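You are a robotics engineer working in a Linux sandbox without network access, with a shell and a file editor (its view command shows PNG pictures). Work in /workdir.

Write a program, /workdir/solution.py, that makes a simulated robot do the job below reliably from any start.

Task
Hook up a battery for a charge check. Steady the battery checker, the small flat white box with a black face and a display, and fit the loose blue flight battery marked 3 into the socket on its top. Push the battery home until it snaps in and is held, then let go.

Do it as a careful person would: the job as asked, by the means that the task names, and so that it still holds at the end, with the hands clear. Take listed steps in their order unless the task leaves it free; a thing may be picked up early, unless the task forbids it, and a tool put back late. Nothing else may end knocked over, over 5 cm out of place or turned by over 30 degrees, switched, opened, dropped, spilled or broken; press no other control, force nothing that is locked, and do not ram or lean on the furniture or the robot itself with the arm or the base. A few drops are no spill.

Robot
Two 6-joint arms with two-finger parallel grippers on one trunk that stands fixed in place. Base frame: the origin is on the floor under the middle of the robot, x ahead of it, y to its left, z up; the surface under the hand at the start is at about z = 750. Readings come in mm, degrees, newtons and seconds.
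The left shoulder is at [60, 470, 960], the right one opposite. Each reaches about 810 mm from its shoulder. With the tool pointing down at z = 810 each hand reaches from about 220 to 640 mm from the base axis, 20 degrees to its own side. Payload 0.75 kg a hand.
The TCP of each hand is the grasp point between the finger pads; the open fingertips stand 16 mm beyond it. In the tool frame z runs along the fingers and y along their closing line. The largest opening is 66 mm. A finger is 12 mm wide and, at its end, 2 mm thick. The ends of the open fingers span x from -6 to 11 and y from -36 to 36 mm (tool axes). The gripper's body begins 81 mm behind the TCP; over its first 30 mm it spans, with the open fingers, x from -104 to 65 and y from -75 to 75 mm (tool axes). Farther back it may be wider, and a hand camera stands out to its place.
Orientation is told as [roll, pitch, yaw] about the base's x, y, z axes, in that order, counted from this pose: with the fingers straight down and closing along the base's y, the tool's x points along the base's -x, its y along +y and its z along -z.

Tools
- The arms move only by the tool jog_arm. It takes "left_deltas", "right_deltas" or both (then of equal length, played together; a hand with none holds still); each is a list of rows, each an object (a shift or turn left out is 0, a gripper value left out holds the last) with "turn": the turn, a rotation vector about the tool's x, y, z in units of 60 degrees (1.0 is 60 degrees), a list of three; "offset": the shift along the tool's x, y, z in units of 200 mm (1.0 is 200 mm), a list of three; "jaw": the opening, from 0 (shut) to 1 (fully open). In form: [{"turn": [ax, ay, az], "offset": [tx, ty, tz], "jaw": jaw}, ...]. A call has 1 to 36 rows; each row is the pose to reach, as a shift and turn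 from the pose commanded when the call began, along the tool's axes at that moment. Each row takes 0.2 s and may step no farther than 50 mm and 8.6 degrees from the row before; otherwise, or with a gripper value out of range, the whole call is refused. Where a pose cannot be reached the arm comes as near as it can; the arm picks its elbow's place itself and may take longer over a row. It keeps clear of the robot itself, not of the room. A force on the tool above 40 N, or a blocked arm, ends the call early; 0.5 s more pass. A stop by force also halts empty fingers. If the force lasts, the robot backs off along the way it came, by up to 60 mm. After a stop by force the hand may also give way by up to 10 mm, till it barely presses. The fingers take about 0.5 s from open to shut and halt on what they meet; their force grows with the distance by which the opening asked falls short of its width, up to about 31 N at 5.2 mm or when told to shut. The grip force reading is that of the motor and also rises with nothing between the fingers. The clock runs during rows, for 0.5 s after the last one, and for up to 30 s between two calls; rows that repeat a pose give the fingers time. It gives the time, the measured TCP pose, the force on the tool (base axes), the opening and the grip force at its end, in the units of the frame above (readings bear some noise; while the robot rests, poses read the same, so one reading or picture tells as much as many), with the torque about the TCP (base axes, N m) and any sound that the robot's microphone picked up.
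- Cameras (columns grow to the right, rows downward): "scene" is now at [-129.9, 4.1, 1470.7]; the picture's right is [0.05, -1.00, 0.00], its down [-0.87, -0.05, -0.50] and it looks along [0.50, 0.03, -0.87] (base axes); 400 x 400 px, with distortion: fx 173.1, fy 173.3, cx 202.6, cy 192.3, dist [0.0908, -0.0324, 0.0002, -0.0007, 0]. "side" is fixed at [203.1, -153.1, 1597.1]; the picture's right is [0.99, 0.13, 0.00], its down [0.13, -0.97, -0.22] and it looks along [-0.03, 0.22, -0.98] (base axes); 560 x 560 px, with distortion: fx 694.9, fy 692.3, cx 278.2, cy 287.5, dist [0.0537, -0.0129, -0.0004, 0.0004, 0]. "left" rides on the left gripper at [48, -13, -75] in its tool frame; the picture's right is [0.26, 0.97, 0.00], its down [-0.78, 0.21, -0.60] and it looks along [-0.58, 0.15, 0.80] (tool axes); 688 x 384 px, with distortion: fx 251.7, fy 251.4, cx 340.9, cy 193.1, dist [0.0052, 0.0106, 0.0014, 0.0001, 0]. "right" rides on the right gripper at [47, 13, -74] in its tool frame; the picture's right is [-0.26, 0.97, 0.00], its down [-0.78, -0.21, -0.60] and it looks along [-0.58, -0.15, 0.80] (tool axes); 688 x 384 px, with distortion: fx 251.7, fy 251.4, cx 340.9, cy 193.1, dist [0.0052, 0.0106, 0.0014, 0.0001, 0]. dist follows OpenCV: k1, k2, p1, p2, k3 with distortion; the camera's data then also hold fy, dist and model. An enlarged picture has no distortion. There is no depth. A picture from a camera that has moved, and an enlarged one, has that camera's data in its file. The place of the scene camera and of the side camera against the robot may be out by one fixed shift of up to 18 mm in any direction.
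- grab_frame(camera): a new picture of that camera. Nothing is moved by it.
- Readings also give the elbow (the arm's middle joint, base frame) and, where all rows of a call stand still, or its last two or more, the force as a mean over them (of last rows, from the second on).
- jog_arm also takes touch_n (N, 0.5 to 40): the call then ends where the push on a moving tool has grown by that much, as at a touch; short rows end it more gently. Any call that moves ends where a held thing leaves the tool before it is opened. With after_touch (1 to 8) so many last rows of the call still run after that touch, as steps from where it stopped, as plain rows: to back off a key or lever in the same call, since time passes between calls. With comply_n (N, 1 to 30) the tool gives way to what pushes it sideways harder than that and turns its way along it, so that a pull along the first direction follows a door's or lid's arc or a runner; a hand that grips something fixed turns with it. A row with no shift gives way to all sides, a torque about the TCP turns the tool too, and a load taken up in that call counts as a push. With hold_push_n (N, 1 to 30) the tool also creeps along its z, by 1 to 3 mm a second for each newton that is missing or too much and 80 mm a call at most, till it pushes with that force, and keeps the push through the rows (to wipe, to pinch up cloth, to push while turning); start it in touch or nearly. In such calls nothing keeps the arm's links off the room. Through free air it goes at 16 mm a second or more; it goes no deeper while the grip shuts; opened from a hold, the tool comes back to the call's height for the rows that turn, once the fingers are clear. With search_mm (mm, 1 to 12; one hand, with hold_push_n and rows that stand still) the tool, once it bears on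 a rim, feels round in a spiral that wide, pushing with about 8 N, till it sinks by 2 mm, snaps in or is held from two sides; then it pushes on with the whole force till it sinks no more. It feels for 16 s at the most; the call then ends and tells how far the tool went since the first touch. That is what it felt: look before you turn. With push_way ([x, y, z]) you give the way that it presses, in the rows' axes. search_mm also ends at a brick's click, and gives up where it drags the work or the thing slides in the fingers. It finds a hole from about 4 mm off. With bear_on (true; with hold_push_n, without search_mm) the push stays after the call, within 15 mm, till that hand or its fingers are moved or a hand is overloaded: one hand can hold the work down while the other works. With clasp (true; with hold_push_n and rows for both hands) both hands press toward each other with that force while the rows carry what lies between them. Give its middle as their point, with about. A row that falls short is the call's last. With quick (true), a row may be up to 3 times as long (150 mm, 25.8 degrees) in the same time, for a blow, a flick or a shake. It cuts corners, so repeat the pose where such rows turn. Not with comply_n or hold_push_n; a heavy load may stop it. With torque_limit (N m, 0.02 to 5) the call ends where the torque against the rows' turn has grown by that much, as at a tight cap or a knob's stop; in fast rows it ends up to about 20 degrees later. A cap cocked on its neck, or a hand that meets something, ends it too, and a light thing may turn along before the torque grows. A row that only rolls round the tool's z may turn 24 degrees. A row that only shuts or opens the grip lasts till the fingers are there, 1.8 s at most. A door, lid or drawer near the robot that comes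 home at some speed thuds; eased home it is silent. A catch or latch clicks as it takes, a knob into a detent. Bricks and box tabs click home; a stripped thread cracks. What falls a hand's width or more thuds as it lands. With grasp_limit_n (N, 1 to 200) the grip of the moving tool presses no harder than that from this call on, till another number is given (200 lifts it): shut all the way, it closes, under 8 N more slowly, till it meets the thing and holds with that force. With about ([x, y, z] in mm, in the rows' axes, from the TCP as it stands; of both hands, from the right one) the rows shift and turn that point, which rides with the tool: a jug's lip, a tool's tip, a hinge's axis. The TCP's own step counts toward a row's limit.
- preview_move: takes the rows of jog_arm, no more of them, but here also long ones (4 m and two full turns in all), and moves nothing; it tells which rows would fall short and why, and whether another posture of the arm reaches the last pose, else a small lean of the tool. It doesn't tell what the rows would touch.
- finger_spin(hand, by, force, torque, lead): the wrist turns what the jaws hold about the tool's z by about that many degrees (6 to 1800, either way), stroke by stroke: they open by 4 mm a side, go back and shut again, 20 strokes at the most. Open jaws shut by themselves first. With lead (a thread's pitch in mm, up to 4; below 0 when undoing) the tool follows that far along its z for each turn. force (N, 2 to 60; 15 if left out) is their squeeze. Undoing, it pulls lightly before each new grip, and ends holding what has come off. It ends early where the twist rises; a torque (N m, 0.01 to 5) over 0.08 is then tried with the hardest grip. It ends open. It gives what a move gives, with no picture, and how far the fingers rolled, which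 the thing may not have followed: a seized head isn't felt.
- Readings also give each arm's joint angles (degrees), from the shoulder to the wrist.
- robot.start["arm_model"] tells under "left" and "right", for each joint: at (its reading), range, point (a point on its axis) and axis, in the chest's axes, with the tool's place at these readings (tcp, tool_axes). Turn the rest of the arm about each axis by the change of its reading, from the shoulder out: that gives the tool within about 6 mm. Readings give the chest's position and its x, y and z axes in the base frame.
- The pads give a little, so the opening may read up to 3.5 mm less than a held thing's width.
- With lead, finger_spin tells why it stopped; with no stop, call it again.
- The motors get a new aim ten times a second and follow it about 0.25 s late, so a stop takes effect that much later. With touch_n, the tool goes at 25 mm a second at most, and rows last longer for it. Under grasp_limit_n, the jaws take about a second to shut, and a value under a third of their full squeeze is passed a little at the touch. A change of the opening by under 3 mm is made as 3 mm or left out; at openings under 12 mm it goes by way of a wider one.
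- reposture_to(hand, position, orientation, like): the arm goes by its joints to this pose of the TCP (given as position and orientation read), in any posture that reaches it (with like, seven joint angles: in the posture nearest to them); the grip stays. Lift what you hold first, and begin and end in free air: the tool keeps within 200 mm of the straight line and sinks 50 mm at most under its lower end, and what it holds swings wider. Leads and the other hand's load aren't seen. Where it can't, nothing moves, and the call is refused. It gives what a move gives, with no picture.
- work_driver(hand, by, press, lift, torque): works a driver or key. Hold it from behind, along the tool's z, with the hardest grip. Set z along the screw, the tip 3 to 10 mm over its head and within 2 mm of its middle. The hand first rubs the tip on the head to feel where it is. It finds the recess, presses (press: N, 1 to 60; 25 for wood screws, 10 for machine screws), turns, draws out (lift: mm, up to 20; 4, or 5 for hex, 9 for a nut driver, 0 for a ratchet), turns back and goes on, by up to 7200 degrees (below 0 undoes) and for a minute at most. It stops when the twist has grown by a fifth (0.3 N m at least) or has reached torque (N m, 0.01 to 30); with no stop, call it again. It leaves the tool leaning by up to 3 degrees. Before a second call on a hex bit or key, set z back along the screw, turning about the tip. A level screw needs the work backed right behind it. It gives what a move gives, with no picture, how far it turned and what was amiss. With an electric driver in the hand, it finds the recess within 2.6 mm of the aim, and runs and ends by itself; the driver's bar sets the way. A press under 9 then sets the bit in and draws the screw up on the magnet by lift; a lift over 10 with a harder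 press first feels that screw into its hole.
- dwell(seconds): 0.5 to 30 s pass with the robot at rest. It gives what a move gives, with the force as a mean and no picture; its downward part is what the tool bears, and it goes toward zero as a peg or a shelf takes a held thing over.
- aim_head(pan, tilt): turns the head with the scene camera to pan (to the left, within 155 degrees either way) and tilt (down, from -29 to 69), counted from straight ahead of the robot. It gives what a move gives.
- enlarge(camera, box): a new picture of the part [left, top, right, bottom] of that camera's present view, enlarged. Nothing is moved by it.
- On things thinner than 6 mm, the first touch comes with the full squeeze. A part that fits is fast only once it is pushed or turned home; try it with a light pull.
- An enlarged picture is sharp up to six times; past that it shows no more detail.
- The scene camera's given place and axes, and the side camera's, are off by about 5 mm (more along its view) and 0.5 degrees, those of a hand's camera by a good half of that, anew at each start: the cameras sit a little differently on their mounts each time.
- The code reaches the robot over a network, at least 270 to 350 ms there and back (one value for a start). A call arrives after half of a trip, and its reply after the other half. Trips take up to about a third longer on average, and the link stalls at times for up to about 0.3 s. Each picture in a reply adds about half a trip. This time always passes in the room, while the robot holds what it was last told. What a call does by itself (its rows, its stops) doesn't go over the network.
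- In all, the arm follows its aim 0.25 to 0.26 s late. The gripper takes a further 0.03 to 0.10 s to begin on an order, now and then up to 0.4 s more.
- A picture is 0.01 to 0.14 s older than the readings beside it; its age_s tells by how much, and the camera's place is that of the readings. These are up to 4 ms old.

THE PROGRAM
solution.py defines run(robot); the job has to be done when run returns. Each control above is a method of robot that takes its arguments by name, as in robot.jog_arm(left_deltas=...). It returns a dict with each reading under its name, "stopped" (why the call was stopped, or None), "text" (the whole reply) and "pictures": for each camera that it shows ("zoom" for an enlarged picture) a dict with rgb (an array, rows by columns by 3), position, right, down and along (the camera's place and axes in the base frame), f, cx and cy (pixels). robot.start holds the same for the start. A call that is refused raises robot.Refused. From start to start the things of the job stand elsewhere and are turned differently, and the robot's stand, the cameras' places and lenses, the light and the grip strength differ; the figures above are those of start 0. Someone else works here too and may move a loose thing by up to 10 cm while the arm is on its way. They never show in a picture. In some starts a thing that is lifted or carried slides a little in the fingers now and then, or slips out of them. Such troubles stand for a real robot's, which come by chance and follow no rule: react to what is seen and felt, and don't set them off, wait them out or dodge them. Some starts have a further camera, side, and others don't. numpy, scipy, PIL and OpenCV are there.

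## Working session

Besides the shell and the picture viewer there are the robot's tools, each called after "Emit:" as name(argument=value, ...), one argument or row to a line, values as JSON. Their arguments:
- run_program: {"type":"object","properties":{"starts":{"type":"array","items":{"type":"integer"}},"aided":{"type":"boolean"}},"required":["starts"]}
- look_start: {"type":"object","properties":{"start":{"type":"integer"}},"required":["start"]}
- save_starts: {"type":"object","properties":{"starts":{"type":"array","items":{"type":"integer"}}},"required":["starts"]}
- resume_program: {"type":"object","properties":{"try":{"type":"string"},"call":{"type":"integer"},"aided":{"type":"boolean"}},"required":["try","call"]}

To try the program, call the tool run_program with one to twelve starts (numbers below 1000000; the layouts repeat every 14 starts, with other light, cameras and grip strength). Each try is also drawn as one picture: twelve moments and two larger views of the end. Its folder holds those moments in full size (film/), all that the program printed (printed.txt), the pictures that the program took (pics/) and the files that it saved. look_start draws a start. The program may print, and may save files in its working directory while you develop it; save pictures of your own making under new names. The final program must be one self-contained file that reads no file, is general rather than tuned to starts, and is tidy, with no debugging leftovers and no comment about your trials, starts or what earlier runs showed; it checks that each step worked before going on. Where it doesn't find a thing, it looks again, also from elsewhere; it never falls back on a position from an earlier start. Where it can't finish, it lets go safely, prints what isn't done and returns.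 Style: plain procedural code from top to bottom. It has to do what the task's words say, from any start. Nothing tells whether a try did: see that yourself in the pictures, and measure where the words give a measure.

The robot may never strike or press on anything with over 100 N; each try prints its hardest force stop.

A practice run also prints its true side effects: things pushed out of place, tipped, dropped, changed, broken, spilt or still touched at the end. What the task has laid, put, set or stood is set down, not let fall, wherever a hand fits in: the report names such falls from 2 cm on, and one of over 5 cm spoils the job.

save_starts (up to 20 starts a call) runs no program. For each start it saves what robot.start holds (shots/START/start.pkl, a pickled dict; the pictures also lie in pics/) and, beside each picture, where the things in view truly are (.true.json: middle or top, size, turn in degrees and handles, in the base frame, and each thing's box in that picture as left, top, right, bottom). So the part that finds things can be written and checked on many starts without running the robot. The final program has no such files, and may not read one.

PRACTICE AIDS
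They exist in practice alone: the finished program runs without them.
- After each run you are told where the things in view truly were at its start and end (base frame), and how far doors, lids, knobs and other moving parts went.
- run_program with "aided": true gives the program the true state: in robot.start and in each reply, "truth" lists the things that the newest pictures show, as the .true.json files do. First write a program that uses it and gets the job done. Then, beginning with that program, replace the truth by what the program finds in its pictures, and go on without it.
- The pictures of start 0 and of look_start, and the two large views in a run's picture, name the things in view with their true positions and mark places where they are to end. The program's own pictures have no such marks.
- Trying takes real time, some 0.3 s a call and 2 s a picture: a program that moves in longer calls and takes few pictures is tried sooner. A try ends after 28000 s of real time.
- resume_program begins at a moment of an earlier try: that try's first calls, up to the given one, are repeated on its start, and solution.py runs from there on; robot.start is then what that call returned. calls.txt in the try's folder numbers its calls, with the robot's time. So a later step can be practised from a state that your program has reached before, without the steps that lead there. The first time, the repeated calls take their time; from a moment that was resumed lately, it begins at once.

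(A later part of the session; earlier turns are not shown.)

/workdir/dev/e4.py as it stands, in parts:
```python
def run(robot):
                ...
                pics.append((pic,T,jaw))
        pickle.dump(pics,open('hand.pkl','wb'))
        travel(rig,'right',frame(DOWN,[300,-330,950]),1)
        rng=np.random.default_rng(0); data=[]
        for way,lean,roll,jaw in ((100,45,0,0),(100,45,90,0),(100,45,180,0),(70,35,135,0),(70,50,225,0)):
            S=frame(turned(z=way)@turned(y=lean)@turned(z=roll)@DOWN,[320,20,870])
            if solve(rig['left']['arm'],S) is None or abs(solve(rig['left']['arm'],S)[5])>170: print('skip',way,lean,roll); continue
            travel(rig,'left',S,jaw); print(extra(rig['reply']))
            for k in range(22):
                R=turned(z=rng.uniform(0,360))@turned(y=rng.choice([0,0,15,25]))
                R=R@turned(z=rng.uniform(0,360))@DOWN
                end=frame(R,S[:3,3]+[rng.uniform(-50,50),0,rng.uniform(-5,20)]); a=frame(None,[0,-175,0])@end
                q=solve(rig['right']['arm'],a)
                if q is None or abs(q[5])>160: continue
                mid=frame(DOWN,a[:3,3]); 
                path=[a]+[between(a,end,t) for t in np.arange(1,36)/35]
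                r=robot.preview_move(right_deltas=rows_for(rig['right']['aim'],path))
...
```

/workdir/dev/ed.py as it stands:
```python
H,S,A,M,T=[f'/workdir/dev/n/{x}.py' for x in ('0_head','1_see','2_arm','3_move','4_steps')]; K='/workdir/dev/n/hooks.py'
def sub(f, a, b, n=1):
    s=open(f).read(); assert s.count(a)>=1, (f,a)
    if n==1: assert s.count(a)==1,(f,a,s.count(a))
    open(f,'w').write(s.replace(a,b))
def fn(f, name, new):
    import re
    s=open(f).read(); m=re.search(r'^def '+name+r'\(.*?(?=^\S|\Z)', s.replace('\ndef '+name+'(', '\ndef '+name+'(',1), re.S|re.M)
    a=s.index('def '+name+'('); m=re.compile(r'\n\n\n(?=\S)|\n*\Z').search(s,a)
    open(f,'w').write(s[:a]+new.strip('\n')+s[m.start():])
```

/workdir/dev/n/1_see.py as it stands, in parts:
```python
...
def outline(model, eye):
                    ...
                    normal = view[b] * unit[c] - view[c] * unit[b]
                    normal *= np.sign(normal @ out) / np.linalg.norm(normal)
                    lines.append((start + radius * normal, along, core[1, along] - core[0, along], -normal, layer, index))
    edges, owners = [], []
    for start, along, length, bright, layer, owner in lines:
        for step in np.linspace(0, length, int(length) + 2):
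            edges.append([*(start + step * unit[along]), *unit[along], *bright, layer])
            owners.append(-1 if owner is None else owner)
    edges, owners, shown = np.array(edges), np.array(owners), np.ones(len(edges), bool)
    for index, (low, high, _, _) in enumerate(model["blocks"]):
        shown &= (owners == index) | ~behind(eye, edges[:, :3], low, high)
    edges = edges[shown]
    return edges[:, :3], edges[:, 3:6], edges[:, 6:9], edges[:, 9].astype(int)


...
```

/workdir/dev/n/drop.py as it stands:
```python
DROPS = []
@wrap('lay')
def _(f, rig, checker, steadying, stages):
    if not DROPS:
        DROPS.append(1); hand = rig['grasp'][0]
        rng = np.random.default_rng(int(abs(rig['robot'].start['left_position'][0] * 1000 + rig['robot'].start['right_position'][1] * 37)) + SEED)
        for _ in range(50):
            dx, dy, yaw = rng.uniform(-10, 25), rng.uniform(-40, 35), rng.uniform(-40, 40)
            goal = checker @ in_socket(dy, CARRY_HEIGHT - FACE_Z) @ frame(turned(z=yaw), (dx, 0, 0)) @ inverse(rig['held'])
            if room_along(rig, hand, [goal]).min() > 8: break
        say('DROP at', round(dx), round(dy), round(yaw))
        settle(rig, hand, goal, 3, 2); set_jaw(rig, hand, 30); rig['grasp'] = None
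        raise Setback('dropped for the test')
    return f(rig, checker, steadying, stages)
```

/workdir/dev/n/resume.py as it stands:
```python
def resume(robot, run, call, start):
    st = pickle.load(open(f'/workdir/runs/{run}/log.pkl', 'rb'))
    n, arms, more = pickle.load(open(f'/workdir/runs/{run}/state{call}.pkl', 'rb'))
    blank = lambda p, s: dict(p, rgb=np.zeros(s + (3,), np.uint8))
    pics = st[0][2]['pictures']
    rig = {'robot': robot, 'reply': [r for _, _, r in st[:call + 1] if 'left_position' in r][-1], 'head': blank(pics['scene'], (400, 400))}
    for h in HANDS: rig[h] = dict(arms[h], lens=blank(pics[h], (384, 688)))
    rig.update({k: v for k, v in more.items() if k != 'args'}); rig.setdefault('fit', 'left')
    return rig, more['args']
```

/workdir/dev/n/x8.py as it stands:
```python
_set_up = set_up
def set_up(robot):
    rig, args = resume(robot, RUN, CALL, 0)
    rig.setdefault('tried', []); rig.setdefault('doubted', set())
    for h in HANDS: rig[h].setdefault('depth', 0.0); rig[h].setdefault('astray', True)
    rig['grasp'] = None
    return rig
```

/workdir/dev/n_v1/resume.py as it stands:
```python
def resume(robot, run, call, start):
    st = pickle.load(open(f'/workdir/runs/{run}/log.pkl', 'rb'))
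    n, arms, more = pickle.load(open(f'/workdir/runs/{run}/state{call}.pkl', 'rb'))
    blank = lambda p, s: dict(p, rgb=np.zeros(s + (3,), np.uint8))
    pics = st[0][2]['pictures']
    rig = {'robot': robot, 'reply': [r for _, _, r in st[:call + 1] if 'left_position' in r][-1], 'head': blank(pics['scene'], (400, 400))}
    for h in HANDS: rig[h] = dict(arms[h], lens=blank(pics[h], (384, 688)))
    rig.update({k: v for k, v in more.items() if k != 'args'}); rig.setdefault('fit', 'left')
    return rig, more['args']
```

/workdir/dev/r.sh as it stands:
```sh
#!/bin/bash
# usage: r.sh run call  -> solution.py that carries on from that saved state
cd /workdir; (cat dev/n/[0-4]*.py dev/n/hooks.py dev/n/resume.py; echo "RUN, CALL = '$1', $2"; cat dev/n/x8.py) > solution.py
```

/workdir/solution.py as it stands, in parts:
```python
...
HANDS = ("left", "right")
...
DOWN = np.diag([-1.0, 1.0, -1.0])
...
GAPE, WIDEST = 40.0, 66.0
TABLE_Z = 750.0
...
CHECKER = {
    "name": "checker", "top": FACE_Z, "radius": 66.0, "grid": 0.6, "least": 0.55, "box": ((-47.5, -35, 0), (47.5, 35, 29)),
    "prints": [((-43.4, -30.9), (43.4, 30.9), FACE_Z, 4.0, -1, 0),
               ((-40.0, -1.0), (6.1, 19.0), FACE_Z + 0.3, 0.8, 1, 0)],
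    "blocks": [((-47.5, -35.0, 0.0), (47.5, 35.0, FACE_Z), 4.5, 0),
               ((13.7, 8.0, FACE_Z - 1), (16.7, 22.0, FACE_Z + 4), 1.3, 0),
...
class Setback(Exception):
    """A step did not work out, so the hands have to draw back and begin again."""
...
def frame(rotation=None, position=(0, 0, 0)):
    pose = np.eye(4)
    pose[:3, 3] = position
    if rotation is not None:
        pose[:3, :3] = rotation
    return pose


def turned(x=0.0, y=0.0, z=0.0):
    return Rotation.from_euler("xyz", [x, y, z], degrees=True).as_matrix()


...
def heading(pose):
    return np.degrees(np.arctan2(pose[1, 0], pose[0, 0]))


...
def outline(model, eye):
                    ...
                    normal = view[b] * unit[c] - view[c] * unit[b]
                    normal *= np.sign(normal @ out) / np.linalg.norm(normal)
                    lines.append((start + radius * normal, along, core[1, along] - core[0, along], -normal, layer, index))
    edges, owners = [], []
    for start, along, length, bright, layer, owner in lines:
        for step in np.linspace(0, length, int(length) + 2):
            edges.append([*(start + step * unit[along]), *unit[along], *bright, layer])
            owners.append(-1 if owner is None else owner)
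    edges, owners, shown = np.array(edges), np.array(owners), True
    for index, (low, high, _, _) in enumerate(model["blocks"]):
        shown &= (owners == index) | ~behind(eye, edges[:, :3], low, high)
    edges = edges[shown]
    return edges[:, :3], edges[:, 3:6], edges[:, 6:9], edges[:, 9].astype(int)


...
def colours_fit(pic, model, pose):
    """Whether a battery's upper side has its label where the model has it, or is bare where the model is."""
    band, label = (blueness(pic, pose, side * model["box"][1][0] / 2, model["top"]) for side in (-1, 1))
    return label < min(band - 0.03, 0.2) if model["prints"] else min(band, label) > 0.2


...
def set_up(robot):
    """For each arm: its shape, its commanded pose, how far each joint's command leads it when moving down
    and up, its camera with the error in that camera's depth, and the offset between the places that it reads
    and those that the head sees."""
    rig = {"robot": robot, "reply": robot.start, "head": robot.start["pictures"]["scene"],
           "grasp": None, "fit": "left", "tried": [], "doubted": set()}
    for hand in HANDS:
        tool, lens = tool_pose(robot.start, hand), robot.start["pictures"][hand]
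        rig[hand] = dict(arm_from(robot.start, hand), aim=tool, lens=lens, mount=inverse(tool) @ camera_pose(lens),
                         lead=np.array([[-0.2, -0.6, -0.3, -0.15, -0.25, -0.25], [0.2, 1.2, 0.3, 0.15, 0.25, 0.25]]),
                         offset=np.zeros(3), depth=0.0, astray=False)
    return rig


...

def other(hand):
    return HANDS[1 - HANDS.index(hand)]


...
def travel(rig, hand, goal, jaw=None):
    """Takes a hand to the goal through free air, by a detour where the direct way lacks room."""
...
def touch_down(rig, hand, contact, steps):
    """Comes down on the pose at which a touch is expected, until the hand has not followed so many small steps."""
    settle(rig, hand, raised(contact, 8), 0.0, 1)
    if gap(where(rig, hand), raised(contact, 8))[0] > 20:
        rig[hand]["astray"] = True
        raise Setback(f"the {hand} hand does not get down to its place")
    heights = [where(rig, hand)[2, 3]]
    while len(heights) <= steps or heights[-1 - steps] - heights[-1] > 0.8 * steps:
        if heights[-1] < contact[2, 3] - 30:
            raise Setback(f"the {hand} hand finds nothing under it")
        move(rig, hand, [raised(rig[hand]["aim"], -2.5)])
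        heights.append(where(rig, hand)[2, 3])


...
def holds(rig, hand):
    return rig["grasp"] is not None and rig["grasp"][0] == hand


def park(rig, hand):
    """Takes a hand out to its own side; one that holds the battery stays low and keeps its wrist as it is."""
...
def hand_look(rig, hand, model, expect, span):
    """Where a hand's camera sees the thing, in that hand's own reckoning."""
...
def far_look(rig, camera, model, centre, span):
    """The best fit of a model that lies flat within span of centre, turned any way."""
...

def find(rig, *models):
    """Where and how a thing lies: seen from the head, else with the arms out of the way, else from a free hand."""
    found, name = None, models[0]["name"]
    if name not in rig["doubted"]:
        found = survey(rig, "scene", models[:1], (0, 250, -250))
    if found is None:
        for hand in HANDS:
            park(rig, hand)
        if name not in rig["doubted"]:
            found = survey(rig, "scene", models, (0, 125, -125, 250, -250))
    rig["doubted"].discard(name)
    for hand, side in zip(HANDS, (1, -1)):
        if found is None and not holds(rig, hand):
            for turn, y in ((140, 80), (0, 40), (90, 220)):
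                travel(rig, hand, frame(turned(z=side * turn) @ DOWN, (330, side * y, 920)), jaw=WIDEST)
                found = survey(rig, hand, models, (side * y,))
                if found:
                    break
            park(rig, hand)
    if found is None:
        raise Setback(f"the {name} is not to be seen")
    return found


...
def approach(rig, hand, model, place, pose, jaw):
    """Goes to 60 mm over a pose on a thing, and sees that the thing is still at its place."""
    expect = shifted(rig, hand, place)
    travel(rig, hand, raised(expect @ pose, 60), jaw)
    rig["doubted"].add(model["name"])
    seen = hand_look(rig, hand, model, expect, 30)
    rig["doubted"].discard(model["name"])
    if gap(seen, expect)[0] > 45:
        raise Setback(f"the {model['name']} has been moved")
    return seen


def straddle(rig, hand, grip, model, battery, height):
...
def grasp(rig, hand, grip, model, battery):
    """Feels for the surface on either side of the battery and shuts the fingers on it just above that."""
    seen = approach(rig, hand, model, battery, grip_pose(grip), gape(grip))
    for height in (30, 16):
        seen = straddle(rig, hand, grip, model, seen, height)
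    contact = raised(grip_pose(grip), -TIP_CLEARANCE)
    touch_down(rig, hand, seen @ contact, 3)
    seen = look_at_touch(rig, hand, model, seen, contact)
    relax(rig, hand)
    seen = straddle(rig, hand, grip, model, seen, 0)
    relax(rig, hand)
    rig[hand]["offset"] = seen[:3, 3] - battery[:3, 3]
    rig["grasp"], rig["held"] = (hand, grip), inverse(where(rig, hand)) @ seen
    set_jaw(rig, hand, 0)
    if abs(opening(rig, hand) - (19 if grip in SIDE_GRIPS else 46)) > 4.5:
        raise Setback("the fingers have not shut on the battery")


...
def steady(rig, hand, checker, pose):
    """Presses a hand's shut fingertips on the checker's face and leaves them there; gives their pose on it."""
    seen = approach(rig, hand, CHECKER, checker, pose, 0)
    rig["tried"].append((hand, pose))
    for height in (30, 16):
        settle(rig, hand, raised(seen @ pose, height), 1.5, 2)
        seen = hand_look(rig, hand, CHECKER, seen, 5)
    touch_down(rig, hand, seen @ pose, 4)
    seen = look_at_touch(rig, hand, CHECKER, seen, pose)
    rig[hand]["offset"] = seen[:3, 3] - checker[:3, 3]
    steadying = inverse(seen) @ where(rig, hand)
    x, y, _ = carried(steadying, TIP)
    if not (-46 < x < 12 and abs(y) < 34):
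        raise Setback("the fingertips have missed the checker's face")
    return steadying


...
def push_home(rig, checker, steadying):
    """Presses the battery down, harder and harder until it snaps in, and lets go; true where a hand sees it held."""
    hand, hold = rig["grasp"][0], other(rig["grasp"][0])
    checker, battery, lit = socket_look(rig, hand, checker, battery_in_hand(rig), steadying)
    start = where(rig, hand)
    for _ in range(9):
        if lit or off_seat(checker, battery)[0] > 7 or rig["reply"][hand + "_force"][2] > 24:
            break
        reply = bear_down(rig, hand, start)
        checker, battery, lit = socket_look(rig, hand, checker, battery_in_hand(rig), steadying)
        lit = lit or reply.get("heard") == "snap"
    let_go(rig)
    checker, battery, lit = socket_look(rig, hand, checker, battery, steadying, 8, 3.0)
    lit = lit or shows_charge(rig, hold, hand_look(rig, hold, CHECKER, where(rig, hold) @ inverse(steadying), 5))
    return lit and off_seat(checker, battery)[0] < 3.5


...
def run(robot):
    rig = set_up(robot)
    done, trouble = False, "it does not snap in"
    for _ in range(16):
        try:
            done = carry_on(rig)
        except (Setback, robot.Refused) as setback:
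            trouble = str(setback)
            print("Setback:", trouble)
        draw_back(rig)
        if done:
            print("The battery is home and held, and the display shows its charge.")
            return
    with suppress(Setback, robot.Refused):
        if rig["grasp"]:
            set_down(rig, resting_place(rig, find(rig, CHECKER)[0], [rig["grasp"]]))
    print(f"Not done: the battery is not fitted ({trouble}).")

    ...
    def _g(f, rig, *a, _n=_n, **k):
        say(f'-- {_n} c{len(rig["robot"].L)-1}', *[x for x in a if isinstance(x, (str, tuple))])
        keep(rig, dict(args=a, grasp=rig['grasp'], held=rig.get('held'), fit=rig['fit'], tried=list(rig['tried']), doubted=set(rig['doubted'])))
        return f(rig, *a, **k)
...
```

```bash
cd /workdir && cat > /tmp/e.py <<'EOF'
exec(open('/workdir/dev/ed.py').read())
sub(S,"np.array(edges), np.array(owners), np.ones(len(edges), bool)","np.array(edges), np.array(owners), True")
sub(S,'else min(band, label) > 0.2','else min(band, label) > 0.14')
sub(M,'"doubted": set()','"doubted": []')
sub(M,'''    while len(heights) <= steps or heights[-1 - steps] - heights[-1] > 0.8 * steps:
''','''    while len(heights) <= steps or heights[-1 - steps] - heights[-1] > 0.8 * steps or push(rig, hand) < 7:
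''')
sub(M,'''        if heights[-1] < contact[2, 3] - 30:
''','''        if heights[-1] < contact[2, 3] - 30 or len(heights) > 35:
''')
sub(M,'''def other(hand):''','''def push(rig, hand):
    return rig["reply"][hand + "_force"][2]


def other(hand):''')
sub(T,'rig["reply"][hand + "_force"][2] > 24','push(rig, hand) > 24')
fn(M,'survey','''
def doubted(rig, model, pose):
    """Whether a hand has already gone there and not found the thing lying like that."""
    return any(model is kind and np.hypot(*(pose - place)[:2, 3]) < 25 for kind, place in rig["doubted"])


def survey(rig, camera, models, patches):
    """Searches these patches of the bench and checks each find in a closer picture; gives its pose and model."""
    offset, least = (rig[camera]["offset"], 0.57) if camera in HANDS else (np.zeros(3), models[0]["least"])
    for y in patches:
        found, best = None, least
        for model in models:
            pose, score = far_look(rig, camera, model, (335, y, TABLE_Z), 140)
            if score > 0.25:
                pose, score = far_look(rig, camera, model, (*pose[:2, 3], TABLE_Z), 15)
            if score > best and (camera in HANDS or not doubted(rig, model, pose)):
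                found, best = (frame(turned(z=heading(pose)), (*(pose[:3, 3] - offset)[:2], TABLE_Z)), model), score
                if model["prints"]:
                    break
        if found:
            return found
    return None
''')
fn(M,'find','''
def find(rig, *models):
    """Where and how a thing lies: seen from the head, else with the arms out of the way, else from a free hand."""
    found = survey(rig, "scene", models[:1], (0, 250, -250))
    if found is None:
        for hand in HANDS:
            park(rig, hand)
        found = survey(rig, "scene", models, (0, 125, -125, 250, -250))
    for hand, side in zip(HANDS, (1, -1)):
        if found is None and not holds(rig, hand):
            for turn, y in ((140, 80), (0, 40), (90, 220)):
                travel(rig, hand, frame(turned(z=side * turn) @ DOWN, (330, side * y, 920)), jaw=WIDEST)
                found = survey(rig, hand, models, (side * y,))
                if found:
                    break
            park(rig, hand)
    if found is None:
        rig["doubted"].clear()
        raise Setback(f"the {models[0]['name']} is not to be seen")
    return found
''')
sub(T,'''    rig["doubted"].add(model["name"])
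    seen = hand_look(rig, hand, model, expect, 30)
    rig["doubted"].discard(model["name"])
''','''    rig["doubted"].append((model, place))
    seen = hand_look(rig, hand, model, expect, 30)
''')
sub(T,'''has been moved")
    return seen
''','''has been moved")
    rig["doubted"].pop()
    return seen
''')
sub(T,'''        raise Setback("the fingers have not shut on the battery")
''','''        rig["doubted"].append((model, battery))
        raise Setback("the fingers have not shut on the battery")
    rig["doubted"].clear()
''')
sub(T,'''    seen = approach(rig, hand, CHECKER, checker, pose, 0)
    rig["tried"].append((hand, pose))
''','''    rig["tried"].append((hand, pose))
    seen = approach(rig, hand, CHECKER, checker, pose, 0)
''')
sub(T,'range(16)','range(22)')
sub(K,"doubted=set(rig['doubted'])","doubted=[]")
sub('/workdir/dev/n/x8.py',"rig.setdefault('doubted', set())","rig['doubted'] = []")
EOF
python3 /tmp/e.py; grep -n -A2 "DROP" runs/026_start12/trace.txt | cut -c1-80; grep -n -- "-- carry_on" runs/026_start12/trace.txt | head -3; dev/r.sh 026_start12 $(grep -- "-- carry_on" runs/026_start12/trace.txt | sed -n 2p | sed 's/.* c//'); tail -9 solution.py | head -2; for s in 13 15 20; do grep -E "^--|Setb" runs/026_start$s/trace.txt | sed -n '/dropped/,$p' | grep -E "grasp|turn_over|Setb|push_home" | sed 's/-- //' | tr '\n' '|' | cut -c1-500; echo; done
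```

```text
27:DROP at 19 -14 30
28-Setback: dropped for the test
29--- draw_back c51
1:-- carry_on c0
30:-- carry_on c62
41:-- carry_on c77
    return rig, more['args']
RUN, CALL = '026_start12', 62
Setback: dropped for the test|turn_over c93|grasp c93 left (0, 18)|turn_over c151|grasp c151 left (180, 38)|grasp c196 left (-90, 0)|Setback: the left camera does not find the battery where it was|turn_over c233|grasp c233 left (0, 0)|grasp c283 left (-90, 0)|push_home c336|

Setback: dropped for the test|grasp c81 left (-90, 0)|push_home c143|

Setback: dropped for the test|turn_over c70|grasp c70 left (0, 18)|turn_over c127|grasp c127 left (180, 38)|turn_over c180|grasp c180 left (0, 0)|grasp c229 left (-90, -24)|push_home c285|
```

Emit:
resume_program(
  try="026_start12",
  call=62,
)

```text
start 12: the program ran to its end; ended at 413 s after 156 calls; force stops 0; side effects: none; picture: runs/027_start12/film.png
truly, at the start (base frame, mm): battery checker middle [299.0, -69.0, 764.0], turned 161.0 degrees; white remote elevator stick middle [515.0, 280.0, 803.0], turned to 0.0 degrees (shut 0.0, open 22.0); white remote right steering trim button middle [496.0, 279.0, 786.0], slid to -0.0 (shut 0.0, open 1.0); white remote left steering trim button middle [495.0, 293.0, 786.0], slid to -0.0 (shut 0.0, open 1.0); white remote flight mode switch middle [490.0, 325.0, 787.0], slid to 4.0 (shut 0.0, open 8.0); white remote aileron gimbal middle [515.0, 280.0, 786.0], turned to 0.0 degrees (shut -22.0, open 22.0); white remote power button middle [508.0, 326.0, 786.0], slid to -0.0 (shut 0.0, open 1.0); white remote throttle stick middle [502.0, 369.0, 802.0], turned to -0.0 degrees (shut 0.0, open 32.0); remote control middle [488.0, 324.0, 768.0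], turned -85.0 degrees; number 3 flight battery middle [300.0, 150.0, 754.0], turned -90.0 degrees; white remote rudder gimbal middle [508.0, 369.0, 786.0], turned to 0.0 degrees (shut -22.0, open 22.0); bench scale tare button middle [474.0, -105.0, 769.0], slid to -0.0 (shut 0.0, open 2.0); bench scale middle [560.0, -50.0, 759.0], turned -90.0 degrees; starboard sport plane propeller middle [717.0, 228.0, 796.0], turned to -0.0 degrees (shut 0.0, open 360.0); balsa sheet middle [540.0, -280.0, 753.0], turned -96.0 degrees; port sport plane propeller middle [711.0, 100.0, 796.0], turned to -0.0 degrees (shut 0.0, open 360.0)
truly, at the end (base frame, mm): battery checker middle [300.0, -68.0, 764.0], turned 163.0 degrees; white remote flight mode switch middle [490.0, 325.0, 787.0], slid to 4.0 (shut 0.0, open 8.0); white remote left steering trim button middle [495.0, 293.0, 786.0], slid to -0.0 (shut 0.0, open 1.0); white remote elevator stick middle [515.0, 280.0, 803.0], turned to 0.0 degrees (shut 0.0, open 22.0); white remote throttle stick middle [502.0, 369.0, 802.0], turned to -0.0 degrees (shut 0.0, open 32.0); remote control middle [488.0, 324.0, 768.0], turned -85.0 degrees; white remote power button middle [508.0, 326.0, 786.0], slid to -0.0 (shut 0.0, open 1.0); white remote aileron gimbal middle [515.0, 280.0, 786.0], turned to 0.0 degrees (shut -22.0, open 22.0); white remote rudder gimbal middle [508.0, 369.0, 786.0], turned to 0.0 degrees (shut -22.0, open 22.0); balsa sheet middle [540.0, -280.0, 753.0], turned -96.0 degrees; number 3 flight battery middle [274.0, -58.0, 775.0], turned 162.0 degrees; bench scale tare button middle [474.0, -105.0, 769.0], slid to -0.0 (shut 0.0, open 2.0); plywood doubler middle [475.0, -480.0, 751.0], turned -79.0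 degrees; bench scale middle [560.0, -50.0, 759.0], turned -90.0 degrees; sanding block middle [620.0, -450.0, 765.0], turned -10.0 degrees; foam offcut middle [474.0, -584.0, 753.0], turned -70.0 degrees
truly, parts that move: white remote elevator stick turns from 0 (shut) to 22 (open) degrees: 0 at the start, 0 to 0 on the way, 0 at the end; white remote right steering trim button slides from 0 (shut) to 1 (open) mm: -0 at the start, -0 to -0 on the way, -0 at the end; white remote left steering trim button slides from 0 (shut) to 1 (open) mm: -0 at the start, -0 to -0 on the way, -0 at the end; white remote flight mode switch slides from 0 (shut) to 8 (open) mm: 4 at the start, 4 to 4 on the way, 4 at the end; white remote aileron gimbal turns from -22 (shut) to 22 (open) degrees: 0 at the start, 0 to 0 on the way, 0 at the end; white remote power button slides from 0 (shut) to 1 (open) mm: -0 at the start, -0 to -0 on the way, -0 at the end; white remote throttle stick turns from 0 (shut) to 32 (open) degrees: -0 at the start, -0 to -0 on the way, -0 at the end; white remote rudder gimbal turns from -22 (shut) to 22 (open) degrees: 0 at the start, 0 to 0 on the way, 0 at the end
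Setback: the left camera does not find the battery where it was
The battery is home and held, and the display shows its charge.
cpu 33
```

```bash
cd /workdir && cat > dev/flow.sh <<'EOF'
#!/bin/bash
for d in /workdir/runs/$1*; do echo "$(basename $d): $(grep -E '^--|Setb|While|DROP|!' $d/trace.txt | grep -E 'grasp|turn_over|Setb|push_home|While|DROP|!|steady' | sed 's/-- //; s/left/L/g; s/right/R/g; s/Setback: the/SB/; s/  */ /g' | cut -c1-70 | tr '\n' '|' | cut -c1-900)"; done
EOF
chmod +x dev/flow.sh; dev/flow.sh 027
```

```text
027_start12: grasp c5 L (0, 0)|SB L camera does not find the battery where it was|turn_over c28|grasp c28 L (0, 0)|grasp c79 L (-90, 12)|steady c109 R|push_home c136|
```

```bash
cd /workdir && sed -i 's/rng.uniform(-10, 25), rng.uniform(-40, 35), rng.uniform(-40, 40)/rng.uniform(-10, 12), rng.uniform(-12, 22), rng.uniform(-25, 25)/' dev/n/drop.py && (cat dev/n/[0-4]*.py dev/n/hooks.py; echo SEED=1; cat dev/n/drop.py) > solution.py
```

```text
(no output)
```

Emit:
run_program(
  starts=[31,32,34,36],
)

```text
start 31: the program ran to its end; ended at 660 s after 362 calls; force stops 0; side effects: none; picture: runs/028_start31/film.png
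truly, at the start (base frame, mm): battery checker middle [284.0, -10.0, 764.0], turned 76.0 degrees; number 3 flight battery middle [300.0, 100.0, 754.0], turned -90.0 degrees; white remote elevator stick middle [515.0, 230.0, 803.0], turned to 0.0 degrees (shut 0.0, open 22.0); white remote flight mode switch middle [490.0, 276.0, 787.0], slid to 4.0 (shut 0.0, open 8.0); white remote throttle stick middle [502.0, 319.0, 802.0], turned to -0.0 degrees (shut 0.0, open 32.0); white remote power button middle [508.0, 276.0, 786.0], slid to -0.0 (shut 0.0, open 1.0); white remote left turning trim button middle [488.0, 321.0, 786.0], slid to -0.0 (shut 0.0, open 1.0); white remote aileron gimbal middle [515.0, 230.0, 786.0], turned to 0.0 degrees (shut -22.0, open 22.0); white remote rudder gimbal middle [508.0, 320.0, 786.0], turned to 0.0 degrees (shut -22.0, open 22.0); bench scale tare button middle [474.0, -155.0, 769.0], slid to -0.0 (shut 0.0, open 2.0); remote control middle [488.0, 274.0, 768.0], turned -85.0 degrees; bench scale middle [560.0, -100.0, 759.0], turned -90.0 degrees; starboard sport plane propeller middle [717.0, 178.0, 796.0], turned to -0.0 degrees (shut 0.0, open 360.0); balsa sheet middle [540.0, -330.0, 753.0], turned -96.0 degrees; port sport plane propeller middle [711.0, 50.0, 796.0], turned to -0.0 degrees (shut 0.0, open 360.0); balsa offcut middle [689.0, -44.0, 753.0], turned -98.0 degrees
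truly, at the end (base frame, mm): battery checker middle [329.0, 6.0, 764.0], turned 76.0 degrees; white remote flight mode switch middle [490.0, 276.0, 787.0], slid to 4.0 (shut 0.0, open 8.0); white remote left turning trim button middle [488.0, 321.0, 786.0], slid to -0.0 (shut 0.0, open 1.0); white remote throttle stick middle [502.0, 319.0, 802.0], turned to -0.0 degrees (shut 0.0, open 32.0); remote control middle [488.0, 274.0, 768.0], turned -85.0 degrees; white remote power button middle [508.0, 276.0, 786.0], slid to -0.0 (shut 0.0, open 1.0); white remote elevator stick middle [515.0, 230.0, 803.0], turned to 0.0 degrees (shut 0.0, open 22.0); white remote rudder gimbal middle [508.0, 320.0, 786.0], turned to 0.0 degrees (shut -22.0, open 22.0); white remote aileron gimbal middle [515.0, 230.0, 786.0], turned to 0.0 degrees (shut -22.0, open 22.0); bench scale tare button middle [474.0, -155.0, 769.0], slid to -0.0 (shut 0.0, open 2.0); balsa sheet middle [540.0, -330.0, 753.0], turned -96.0 degrees; number 3 flight battery middle [337.0, 33.0, 775.0], turned 75.0 degrees; bench scale middle [560.0, -100.0, 759.0], turned -90.0 degrees; plywood doubler middle [475.0, -530.0, 751.0], turned -79.0 degrees; spare wing panel middle [695.0, -330.0, 754.0], turned -90.0 degrees; sanding block middle [620.0, -500.0, 765.0], turned -10.0 degrees
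truly, parts that move: white remote elevator stick turns from 0 (shut) to 22 (open) degrees: 0 at the start, 0 to 0 on the way, 0 at the end; white remote flight mode switch slides from 0 (shut) to 8 (open) mm: 4 at the start, 4 to 4 on the way, 4 at the end; white remote throttle stick turns from 0 (shut) to 32 (open) degrees: -0 at the start, -0 to -0 on the way, -0 at the end; white remote power button slides from 0 (shut) to 1 (open) mm: -0 at the start, -0 to -0 on the way, -0 at the end; white remote left turning trim button slides from 0 (shut) to 1 (open) mm: -0 at the start, -0 to -0 on the way, -0 at the end; white remote aileron gimbal turns from -22 (shut) to 22 (open) degrees: 0 at the start, 0 to 0 on the way, 0 at the end; white remote rudder gimbal turns from -22 (shut) to 22 (open) degrees: 0 at the start, 0 to 0 on the way, 0 at the end; bench scale tare button slides from 0 (shut) to 2 (open) mm: -0 at the start, -0 to -0 on the way, -0 at the end
Setback: dropped for the test
Setback: the battery does not line up with the socket
Setback: the left arm was held up (out of reach)
Setback: the right camera does not find the checker where it was
The battery is home and held, and the display shows its charge.
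cpu 51

start 32: the program ran to its end; ended at 594 s after 308 calls; force stops 0; side effects: none; picture: runs/028_start32/film.png
truly, at the start (base frame, mm): battery checker middle [276.0, -23.0, 764.0], turned 129.0 degrees; white remote throttle stick middle [502.0, 369.0, 802.0], turned to -0.0 degrees (shut 0.0, open 32.0); white remote left turning trim button middle [488.0, 371.0, 786.0], slid to -0.0 (shut 0.0, open 1.0); white remote right turning trim button middle [489.0, 358.0, 786.0], slid to -0.0 (shut 0.0, open 1.0); white remote light button middle [499.0, 349.0, 786.0], slid to -0.0 (shut 0.0, open 1.0); white remote rate button middle [512.0, 348.0, 786.0], slid to -0.0 (shut 0.0, open 1.0); white remote flight mode switch middle [490.0, 325.0, 787.0], slid to 4.0 (shut 0.0, open 8.0); white remote power button middle [508.0, 326.0, 786.0], slid to -0.0 (shut 0.0, open 1.0); white remote elevator stick middle [515.0, 280.0, 803.0], turned to 0.0 degrees (shut 0.0, open 22.0); white remote nose-up trim button middle [503.0, 303.0, 786.0], slid to -0.0 (shut 0.0, open 1.0); white remote nose-down trim button middle [516.0, 306.0, 786.0], slid to -0.0 (shut 0.0, open 1.0); white remote left steering trim button middle [495.0, 293.0, 786.0], slid to -0.0 (shut 0.0, open 1.0); remote control middle [488.0, 324.0, 768.0], turned -85.0 degrees; white remote right steering trim button middle [496.0, 279.0, 786.0], slid to -0.0 (shut 0.0, open 1.0); white remote aileron gimbal middle [515.0, 280.0, 786.0], turned to 0.0 degrees (shut -22.0, open 22.0); bench scale tare button middle [474.0, -105.0, 769.0], slid to -0.0 (shut 0.0, open 2.0)
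truly, at the end (base frame, mm): battery checker middle [277.0, -20.0, 764.0], turned 131.0 degrees; white remote flight mode switch middle [490.0, 325.0, 787.0], slid to 4.0 (shut 0.0, open 8.0); white remote left steering trim button middle [495.0, 293.0, 786.0], slid to -0.0 (shut 0.0, open 1.0); white remote right steering trim button middle [496.0, 279.0, 786.0], slid to -0.0 (shut 0.0, open 1.0); white remote elevator stick middle [515.0, 280.0, 803.0], turned to 0.0 degrees (shut 0.0, open 22.0); white remote nose-up trim button middle [503.0, 303.0, 786.0], slid to -0.0 (shut 0.0, open 1.0); white remote right turning trim button middle [489.0, 358.0, 786.0], slid to -0.0 (shut 0.0, open 1.0); white remote left turning trim button middle [488.0, 371.0, 786.0], slid to -0.0 (shut 0.0, open 1.0); white remote throttle stick middle [502.0, 369.0, 802.0], turned to -0.0 degrees (shut 0.0, open 32.0); white remote light button middle [499.0, 349.0, 786.0], slid to -0.0 (shut 0.0, open 1.0); remote control middle [488.0, 324.0, 768.0], turned -85.0 degrees; white remote power button middle [508.0, 326.0, 786.0], slid to -0.0 (shut 0.0, open 1.0); white remote aileron gimbal middle [515.0, 280.0, 786.0], turned to 0.0 degrees (shut -22.0, open 22.0); white remote nose-down trim button middle [516.0, 306.0, 786.0], slid to -0.0 (shut 0.0, open 1.0); white remote rate button middle [512.0, 348.0, 786.0], slid to -0.0 (shut 0.0, open 1.0); bench scale tare button middle [474.0, -105.0, 769.0], slid to -0.0 (shut 0.0, open 2.0)
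truly, parts that move: white remote throttle stick turns from 0 (shut) to 32 (open) degrees: -0 at the start, -0 to -0 on the way, -0 at the end; white remote left turning trim button slides from 0 (shut) to 1 (open) mm: -0 at the start, -0 to -0 on the way, -0 at the end; white remote right turning trim button slides from 0 (shut) to 1 (open) mm: -0 at the start, -0 to -0 on the way, -0 at the end; white remote light button slides from 0 (shut) to 1 (open) mm: -0 at the start, -0 to -0 on the way, -0 at the end; white remote rate button slides from 0 (shut) to 1 (open) mm: -0 at the start, -0 to -0 on the way, -0 at the end; white remote flight mode switch slides from 0 (shut) to 8 (open) mm: 4 at the start, 4 to 4 on the way, 4 at the end; white remote power button slides from 0 (shut) to 1 (open) mm: -0 at the start, -0 to -0 on the way, -0 at the end; white remote elevator stick turns from 0 (shut) to 22 (open) degrees: 0 at the start, 0 to 0 on the way, 0 at the end
Setback: dropped for the test
Setback: the battery has slid in the fingers
Setback: the left arm cannot reach its place
While drawing back: the left arm cannot reach its place
While drawing back: the left arm cannot reach its place
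Setback: the left arm cannot reach its place
While drawing back: the left arm cannot reach its place
While drawing back: the left arm cannot reach its place
The battery is home and held, and the display shows its charge.
cpu 77

start 34: the program ran to its end; ended at 747 s after 392 calls; force stops 0; side effects: none; picture: runs/028_start34/film.png
truly, at the start (base frame, mm): battery checker middle [285.0, -45.0, 764.0], turned -21.0 degrees; white remote elevator stick middle [515.0, 230.0, 803.0], turned to 0.0 degrees (shut 0.0, open 22.0); white remote right steering trim button middle [496.0, 229.0, 786.0], slid to -0.0 (shut 0.0, open 1.0); white remote aileron gimbal middle [515.0, 230.0, 786.0], turned to 0.0 degrees (shut -22.0, open 22.0); white remote flight mode switch middle [490.0, 275.0, 787.0], slid to 4.0 (shut 0.0, open 8.0); number 3 flight battery middle [300.0, 100.0, 754.0], turned -90.0 degrees; white remote power button middle [508.0, 276.0, 786.0], slid to -0.0 (shut 0.0, open 1.0); remote control middle [488.0, 274.0, 768.0], turned -85.0 degrees; bench scale tare button middle [474.0, -155.0, 769.0], slid to -0.0 (shut 0.0, open 2.0); bench scale middle [560.0, -100.0, 759.0], turned -90.0 degrees; starboard sport plane propeller middle [717.0, 178.0, 796.0], turned to -0.0 degrees (shut 0.0, open 360.0); port sport plane propeller middle [711.0, 50.0, 796.0], turned to -0.0 degrees (shut 0.0, open 360.0); balsa sheet middle [540.0, -330.0, 753.0], turned -96.0 degrees; sport plane middle [749.0, 112.0, 800.0], turned 88.0 degrees; balsa offcut middle [689.0, -44.0, 753.0], turned -98.0 degrees; charger mode switch middle [764.0, 309.0, 788.0], slid to 0.0 (shut 0.0, open 12.0)
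truly, at the end (base frame, mm): battery checker middle [294.0, -40.0, 764.0], turned -30.0 degrees; white remote flight mode switch middle [490.0, 275.0, 787.0], slid to 4.0 (shut 0.0, open 8.0); white remote right steering trim button middle [496.0, 229.0, 786.0], slid to -0.0 (shut 0.0, open 1.0); remote control middle [488.0, 274.0, 768.0], turned -85.0 degrees; white remote power button middle [508.0, 276.0, 786.0], slid to -0.0 (shut 0.0, open 1.0); white remote elevator stick middle [515.0, 230.0, 803.0], turned to 0.0 degrees (shut 0.0, open 22.0); white remote aileron gimbal middle [515.0, 230.0, 786.0], turned to 0.0 degrees (shut -22.0, open 22.0); bench scale tare button middle [474.0, -155.0, 769.0], slid to -0.0 (shut 0.0, open 2.0); number 3 flight battery middle [317.0, -56.0, 775.0], turned -30.0 degrees; balsa sheet middle [540.0, -330.0, 753.0], turned -96.0 degrees; bench scale middle [560.0, -100.0, 759.0], turned -90.0 degrees; plywood doubler middle [475.0, -530.0, 751.0], turned -79.0 degrees; balsa offcut middle [615.0, -445.0, 753.0], turned -15.0 degrees; spare wing panel middle [695.0, -330.0, 754.0], turned -90.0 degrees; sanding block middle [620.0, -500.0, 765.0], turned -10.0 degrees; starboard sport plane propeller middle [717.0, 178.0, 796.0], turned to -0.0 degrees (shut 0.0, open 360.0)
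truly, parts that move: white remote elevator stick turns from 0 (shut) to 22 (open) degrees: 0 at the start, 0 to 0 on the way, 0 at the end; white remote right steering trim button slides from 0 (shut) to 1 (open) mm: -0 at the start, -0 to -0 on the way, -0 at the end; white remote aileron gimbal turns from -22 (shut) to 22 (open) degrees: 0 at the start, 0 to 0 on the way, 0 at the end; white remote flight mode switch slides from 0 (shut) to 8 (open) mm: 4 at the start, 4 to 4 on the way, 4 at the end; white remote power button slides from 0 (shut) to 1 (open) mm: -0 at the start, -0 to -0 on the way, -0 at the end; bench scale tare button slides from 0 (shut) to 2 (open) mm: -0 at the start, -0 to -0 on the way, -0 at the end; starboard sport plane propeller turns from 0 (shut) to 360 (open) degrees: -0 at the start, -0 to -0 on the way, -0 at the end; port sport plane propeller turns from 0 (shut) to 360 (open) degrees: -0 at the start, -0 to -0 on the way, -0 at the end
Setback: dropped for the test
Setback: the right arm cannot reach its place
The battery is home and held, and the display shows its charge.
cpu 147

start 36: the program ran to its end; ended at 2041 s after 875 calls; force stops 0; side effects: pack is still touched; picture: runs/028_start36/film.png
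truly, at the start (base frame, mm): battery checker middle [264.0, -70.0, 764.0], turned 50.0 degrees; number 3 flight battery middle [350.0, 50.0, 754.0], turned -90.0 degrees; white remote elevator stick middle [565.0, 180.0, 803.0], turned to 0.0 degrees (shut 0.0, open 22.0); bench scale tare button middle [524.0, -205.0, 769.0], slid to -0.0 (shut 0.0, open 2.0); white remote flight mode switch middle [540.0, 225.0, 787.0], slid to 4.0 (shut 0.0, open 8.0); white remote aileron gimbal middle [565.0, 180.0, 786.0], turned to 0.0 degrees (shut -22.0, open 22.0); white remote throttle stick middle [552.0, 269.0, 802.0], turned to -0.0 degrees (shut 0.0, open 32.0); white remote power button middle [558.0, 226.0, 786.0], slid to -0.0 (shut 0.0, open 1.0); remote control middle [538.0, 224.0, 768.0], turned -85.0 degrees; white remote rudder gimbal middle [558.0, 269.0, 786.0], turned to 0.0 degrees (shut -22.0, open 22.0); bench scale middle [610.0, -150.0, 759.0], turned -90.0 degrees
truly, at the end (base frame, mm): battery checker middle [265.0, -68.0, 764.0], turned 50.0 degrees; number 3 flight battery middle [304.0, -271.0, 802.0], turned 8.0 degrees; bench scale tare button middle [524.0, -205.0, 769.0], slid to -0.0 (shut 0.0, open 2.0); white remote left turning trim button middle [538.0, 271.0, 786.0], slid to -0.0 (shut 0.0, open 1.0); white remote right turning trim button middle [539.0, 258.0, 786.0], slid to -0.0 (shut 0.0, open 1.0); white remote throttle stick middle [552.0, 269.0, 802.0], turned to -0.0 degrees (shut 0.0, open 32.0); white remote flight mode switch middle [540.0, 225.0, 787.0], slid to 4.0 (shut 0.0, open 8.0); white remote light button middle [549.0, 249.0, 786.0], slid to -0.0 (shut 0.0, open 1.0); white remote rudder gimbal middle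 [558.0, 269.0, 786.0], turned to 0.0 degrees (shut -22.0, open 22.0); remote control middle [538.0, 224.0, 768.0], turned -85.0 degrees; white remote power button middle [558.0, 226.0, 786.0], slid to -0.0 (shut 0.0, open 1.0); white remote elevator stick middle [565.0, 180.0, 803.0], turned to 0.0 degrees (shut 0.0, open 22.0); white remote aileron gimbal middle [565.0, 180.0, 786.0], turned to 0.0 degrees (shut -22.0, open 22.0); balsa sheet middle [590.0, -380.0, 753.0], turned -96.0 degrees; bench scale middle [610.0, -150.0, 759.0], turned -90.0 degrees; plywood doubler middle [525.0, -580.0, 751.0], turned -79.0 degrees
truly, parts that move: white remote elevator stick turns from 0 (shut) to 22 (open) degrees: 0 at the start, 0 to 0 on the way, 0 at the end; bench scale tare button slides from 0 (shut) to 2 (open) mm: -0 at the start, -0 to -0 on the way, -0 at the end; white remote flight mode switch slides from 0 (shut) to 8 (open) mm: 4 at the start, 4 to 4 on the way, 4 at the end; white remote aileron gimbal turns from -22 (shut) to 22 (open) degrees: 0 at the start, 0 to 0 on the way, 0 at the end; white remote throttle stick turns from 0 (shut) to 32 (open) degrees: -0 at the start, -0 to -0 on the way, -0 at the end; white remote power button slides from 0 (shut) to 1 (open) mm: -0 at the start, -0 to -0 on the way, -0 at the end; white remote rudder gimbal turns from -22 (shut) to 22 (open) degrees: 0 at the start, 0 to 0 on the way, 0 at the end; port propeller turns from 0 (shut) to 360 (open) degrees: 0 at the start, 0 to 0 on the way, 0 at the end
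Setback: the right camera does not find the checker where it was
Setback: the right camera does not find the checker where it was
Setback: the right camera does not find the checker where it was
Setback: the right camera does not find the checker where it was
Setback: the right camera does not find the checker where it was
Setback: the right camera does not find the checker where it was
Setback: the right camera does not find the checker where it was
Setback: the right camera does not find the checker where it was
Setback: the right camera does not find the checker where it was
Setback: the right camera does not find the checker where it was
Setback: the right camera does not find the checker where it was
Setback: dropped for the test
Setback: the left arm cannot reach its place
Setback: the left camera does not find the checker where it was
Setback: the checker is not to be seen
Setback: the checker is not to be seen
Setback: the checker is not to be seen
Setback: the checker is not to be seen
Setback: the checker is not to be seen
Setback: the checker is not to be seen
Setback: the checker is not to be seen
Setback: the checker is not to be seen
Not done: the battery is not fitted (the checker is not to be seen).
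cpu 523
```

```bash
cd /workdir && dev/flow.sh 028
```

```text
028_start31: grasp c5 L (90, 0)|steady c32 R|DROP at 0 11 13|Setback: dropped for the test|grasp c68 L (90, 12)|steady c99 R|SB battery does not line up with the socket|steady c140 R|push_home c172| ! 180 ["L hand out of reach, approached as far as the arm can: row 3 |SB L arm was held up (out of reach)|steady c195 R|SB R camera does not find the checker where it was|steady c212 R|push_home c243|steady c280 R|grasp c298 L (90, 0)|push_home c325| ! 337 ['heard: snap']|
028_start32: grasp c7 L (-90, 0)|steady c35 R|DROP at 2 17 6|Setback: dropped for the test|grasp c89 L (-90, 0)|steady c116 R|SB battery has slid in the fingers|SB L arm cannot reach its place|While drawing back: the L arm cannot reach its place|While drawing back: the L arm cannot reach its place|SB L arm cannot reach its place|While drawing back: the L arm cannot reach its place|While drawing back: the L arm cannot reach its place|grasp c224 L (-90, 0)|steady c248 R|push_home c283| ! 293 ['heard: snap']|
028_start34: grasp c5 L (-90, -24)|steady c30 R|DROP at 8 -10 -10|Setback: dropped for the test|grasp c86 R (90, 0)|steady c111 L|push_home c138|grasp c207 R (-90, 24)|steady c235 L|SB R arm cannot reach its place|grasp c322 R (90, 0)|steady c348 L|push_home c374| ! 378 ['heard: snap']|
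028_start36: grasp c35 L (-90, 0)|steady c67 R|SB R camera does not find the checker where it was|steady c102 R|SB R camera does not find the checker where it was|steady c137 R|SB R camera does not find the checker where it was|steady c166 R|SB R camera does not find the checker where it was|steady c203 R|SB R camera does not find the checker where it was|steady c240 R|SB R camera does not find the checker where it was|steady c274 R|SB R camera does not find the checker where it was|steady c304 R|SB R camera does not find the checker where it was|steady c332 R|SB R camera does not find the checker where it was|steady c364 R|SB R camera does not find the checker where it was|steady c394 R|SB R camera does not find the checker where it was|steady c430 R|DROP at -4 -8 -19|Setback: dropped for the test|grasp c535 L (90, 0)|SB L arm cannot reach its place|grasp c625 R (90, 0)|steady c649 L|SB L camera doe
```

```bash
cd /workdir && sed -E 's/ +/ /g; s/\[ /[/g; s/ t[0-9]+ / /' runs/028_start36/trace.txt | cut -c1-100 | sed -n '1,62p' | grep -v -E "draw_back|carry_on|raise_to|B0.[0-2]|left B"
```

```text
0 c1 scene C0.64 [295.1 -68.8 751.5] [-0.3 -0.1 49.6]
1 c2 scene C0.51 [295.6 -68.7 750.9] [-0.3 -0.1 50.5]
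2 c3 scene C0.16 [271. 392.3 750.1] [0. 0. 90.2]
3 c4 scene C0.17 [321.4 -108.7 750.1] [-0. -0. -40.3]
4 c7 scene C0.64 [295.1 -68.8 751.5] [-0.3 -0.1 49.6]
5 c8 scene C0.52 [295.7 -68.8 750.7] [-0.3 -0.1 50.5]
6 c9 scene C0.16 [255.6 -16.1 750.1] [0. 0. -130.1]
7 c10 scene C0.63 [295.2 -68.8 751.4] [-0.3 -0.1 49.6]
8 c11 scene C0.49 [295.6 -68.8 750.8] [-0.3 -0.1 50.6]
9 c12 scene C0.15 [283.6 387.5 750. ] [-0. 0. -179.7]
10 c13 scene C0.17 [304.2 -109.8 749.8] [-0. -0. -129.6]
11 c16 left C0.33 [274.3 -51.8 760.9] [-1.1 0.8 46.7] tip [134.9 42. 150. ]
12 c17 left C0.40 [268.4 -57.8 760.9] [-0.5 1.2 46.6] tip [142.2 43.6 150.7]
13 c20 left C0.25 [474.3 2. 749.1] [-0.1 0.6 -109.7] tip [12. -153.3 158.1]
14 c21 left C0.22 [481.9 -0.2 754.8] [0. 0.6 -109.5] tip [12.3 -161. 152.6]
15 c23 left C0.24 [203.8 230.6 749.2] [-0.7 2.3 86.6] tip [-16.7 -127.7 147. ]
16 c27 right C0.51 [258.6 -53.9 748.8] [-0.8 -1.1 52.5] tip [29.8 -77.3 156.3]
17 c28 right C0.50 [262.5 -54.3 754.1] [-1.8 2.7 -128.4] tip [-32.9 66.5 153.5]
18 c31 right C0.65 [259.4 -52.9 750.6] [-0.5 1. -128.6] tip [-53. 43.7 155.1]
19 c32 right C0.68 [259.7 -52.6 749.6] [-1.3 1.1 -128.6] tip [-53.1 41.3 156.5]
20 c34 scene B0.57 [383.3 52.3 750. ] [-0. 0. -91.2]
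21 c35 scene B0.49 [383. 52.8 750.1] [-0. -0. -90.7]
plan left (-90, 0) 18 22 True [-45.4 28.8 33.1] [153.3 -28.1 1.8]
-- grasp c35 left (-90, 0)
touch left [8.3 6.1 3.4 0.7 -1.9 -3.7 -3.8 -3.9] Fz [4 5 6 4 5 6 10 13]
depth left 4.6
-- steady c67 right
29 c69 right C0.55 [260.6 -53.3 750.1] [-3.2 3.9 -130.3] tip [-40.5 17.2 83.5]
30 c72 right C0.52 [260. -54.2 746.5] [-8.2 3.9 -130.5] tip [-36.9 14.5 56.7]
31 c73 right C0.40 [260.5 -54.5 747.1] [-4.3 4.3 -130.5] tip [-37.1 17.8 54.6]
Setback: the right camera does not find the checker where it was
32 c80 scene C0.63 [295.1 -68.9 751.5] [-0.3 -0.1 49.6]
33 c81 scene C0.51 [295.6 -68.8 750.8] [-0.3 -0.1 50.5]
34 c82 scene C0.25 [439. 352.7 750. ] [-0. 0. -72.7]
35 c83 scene C0.17 [303.8 -110.3 749.9] [-0. 0. -129.6]
36 c84 scene C0.63 [295.1 -68.9 751.5] [-0.3 -0.1 49.7]
37 c85 scene C0.51 [295.6 -68.8 750.8] [-0.3 -0.1 50.6]
38 c86 scene C0.17 [271.5 1.8 750. ] [-0. 0. -89.8]
39 c87 scene C0.64 [295.2 -68.8 751.4] [-0.3 -0.1 49.6]
40 c88 scene C0.51 [295.7 -68.8 750.8] [-0.3 -0.1 50.5]
41 c89 scene C0.27 [436.3 352.2 749.8] [-0. -0. -70.3]
42 c90 scene C0.21 [436.8 352.6 750. ] [0.1 -0.1 -70.7]
43 c91 scene C0.17 [321.4 -108.8 750.1] [-0.1 0. -40.4]
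44 c94 right C0.51 [258.6 -53.8 748.8] [-1. -0.4 52.7] tip [27.7 -78.3 156.6]
45 c95 right C0.50 [262.5 -54.3 754. ] [-1.8 2.6 -128.4] tip [-32.8 67. 153.7]
46 c98 right C0.64 [259.3 -52.8 752. ] [0.5 1. -128.6] tip [-53.8 46. 152.8]
47 c99 right C0.69 [259.6 -52.5 749.6] [-1.5 1.1 -128.6] tip [-53.6 40.8 156.5]
plan left (-90, 0) 21 22 True [-38.3 35.9 31.7] [-146.4 -33.4 -110.4]
```

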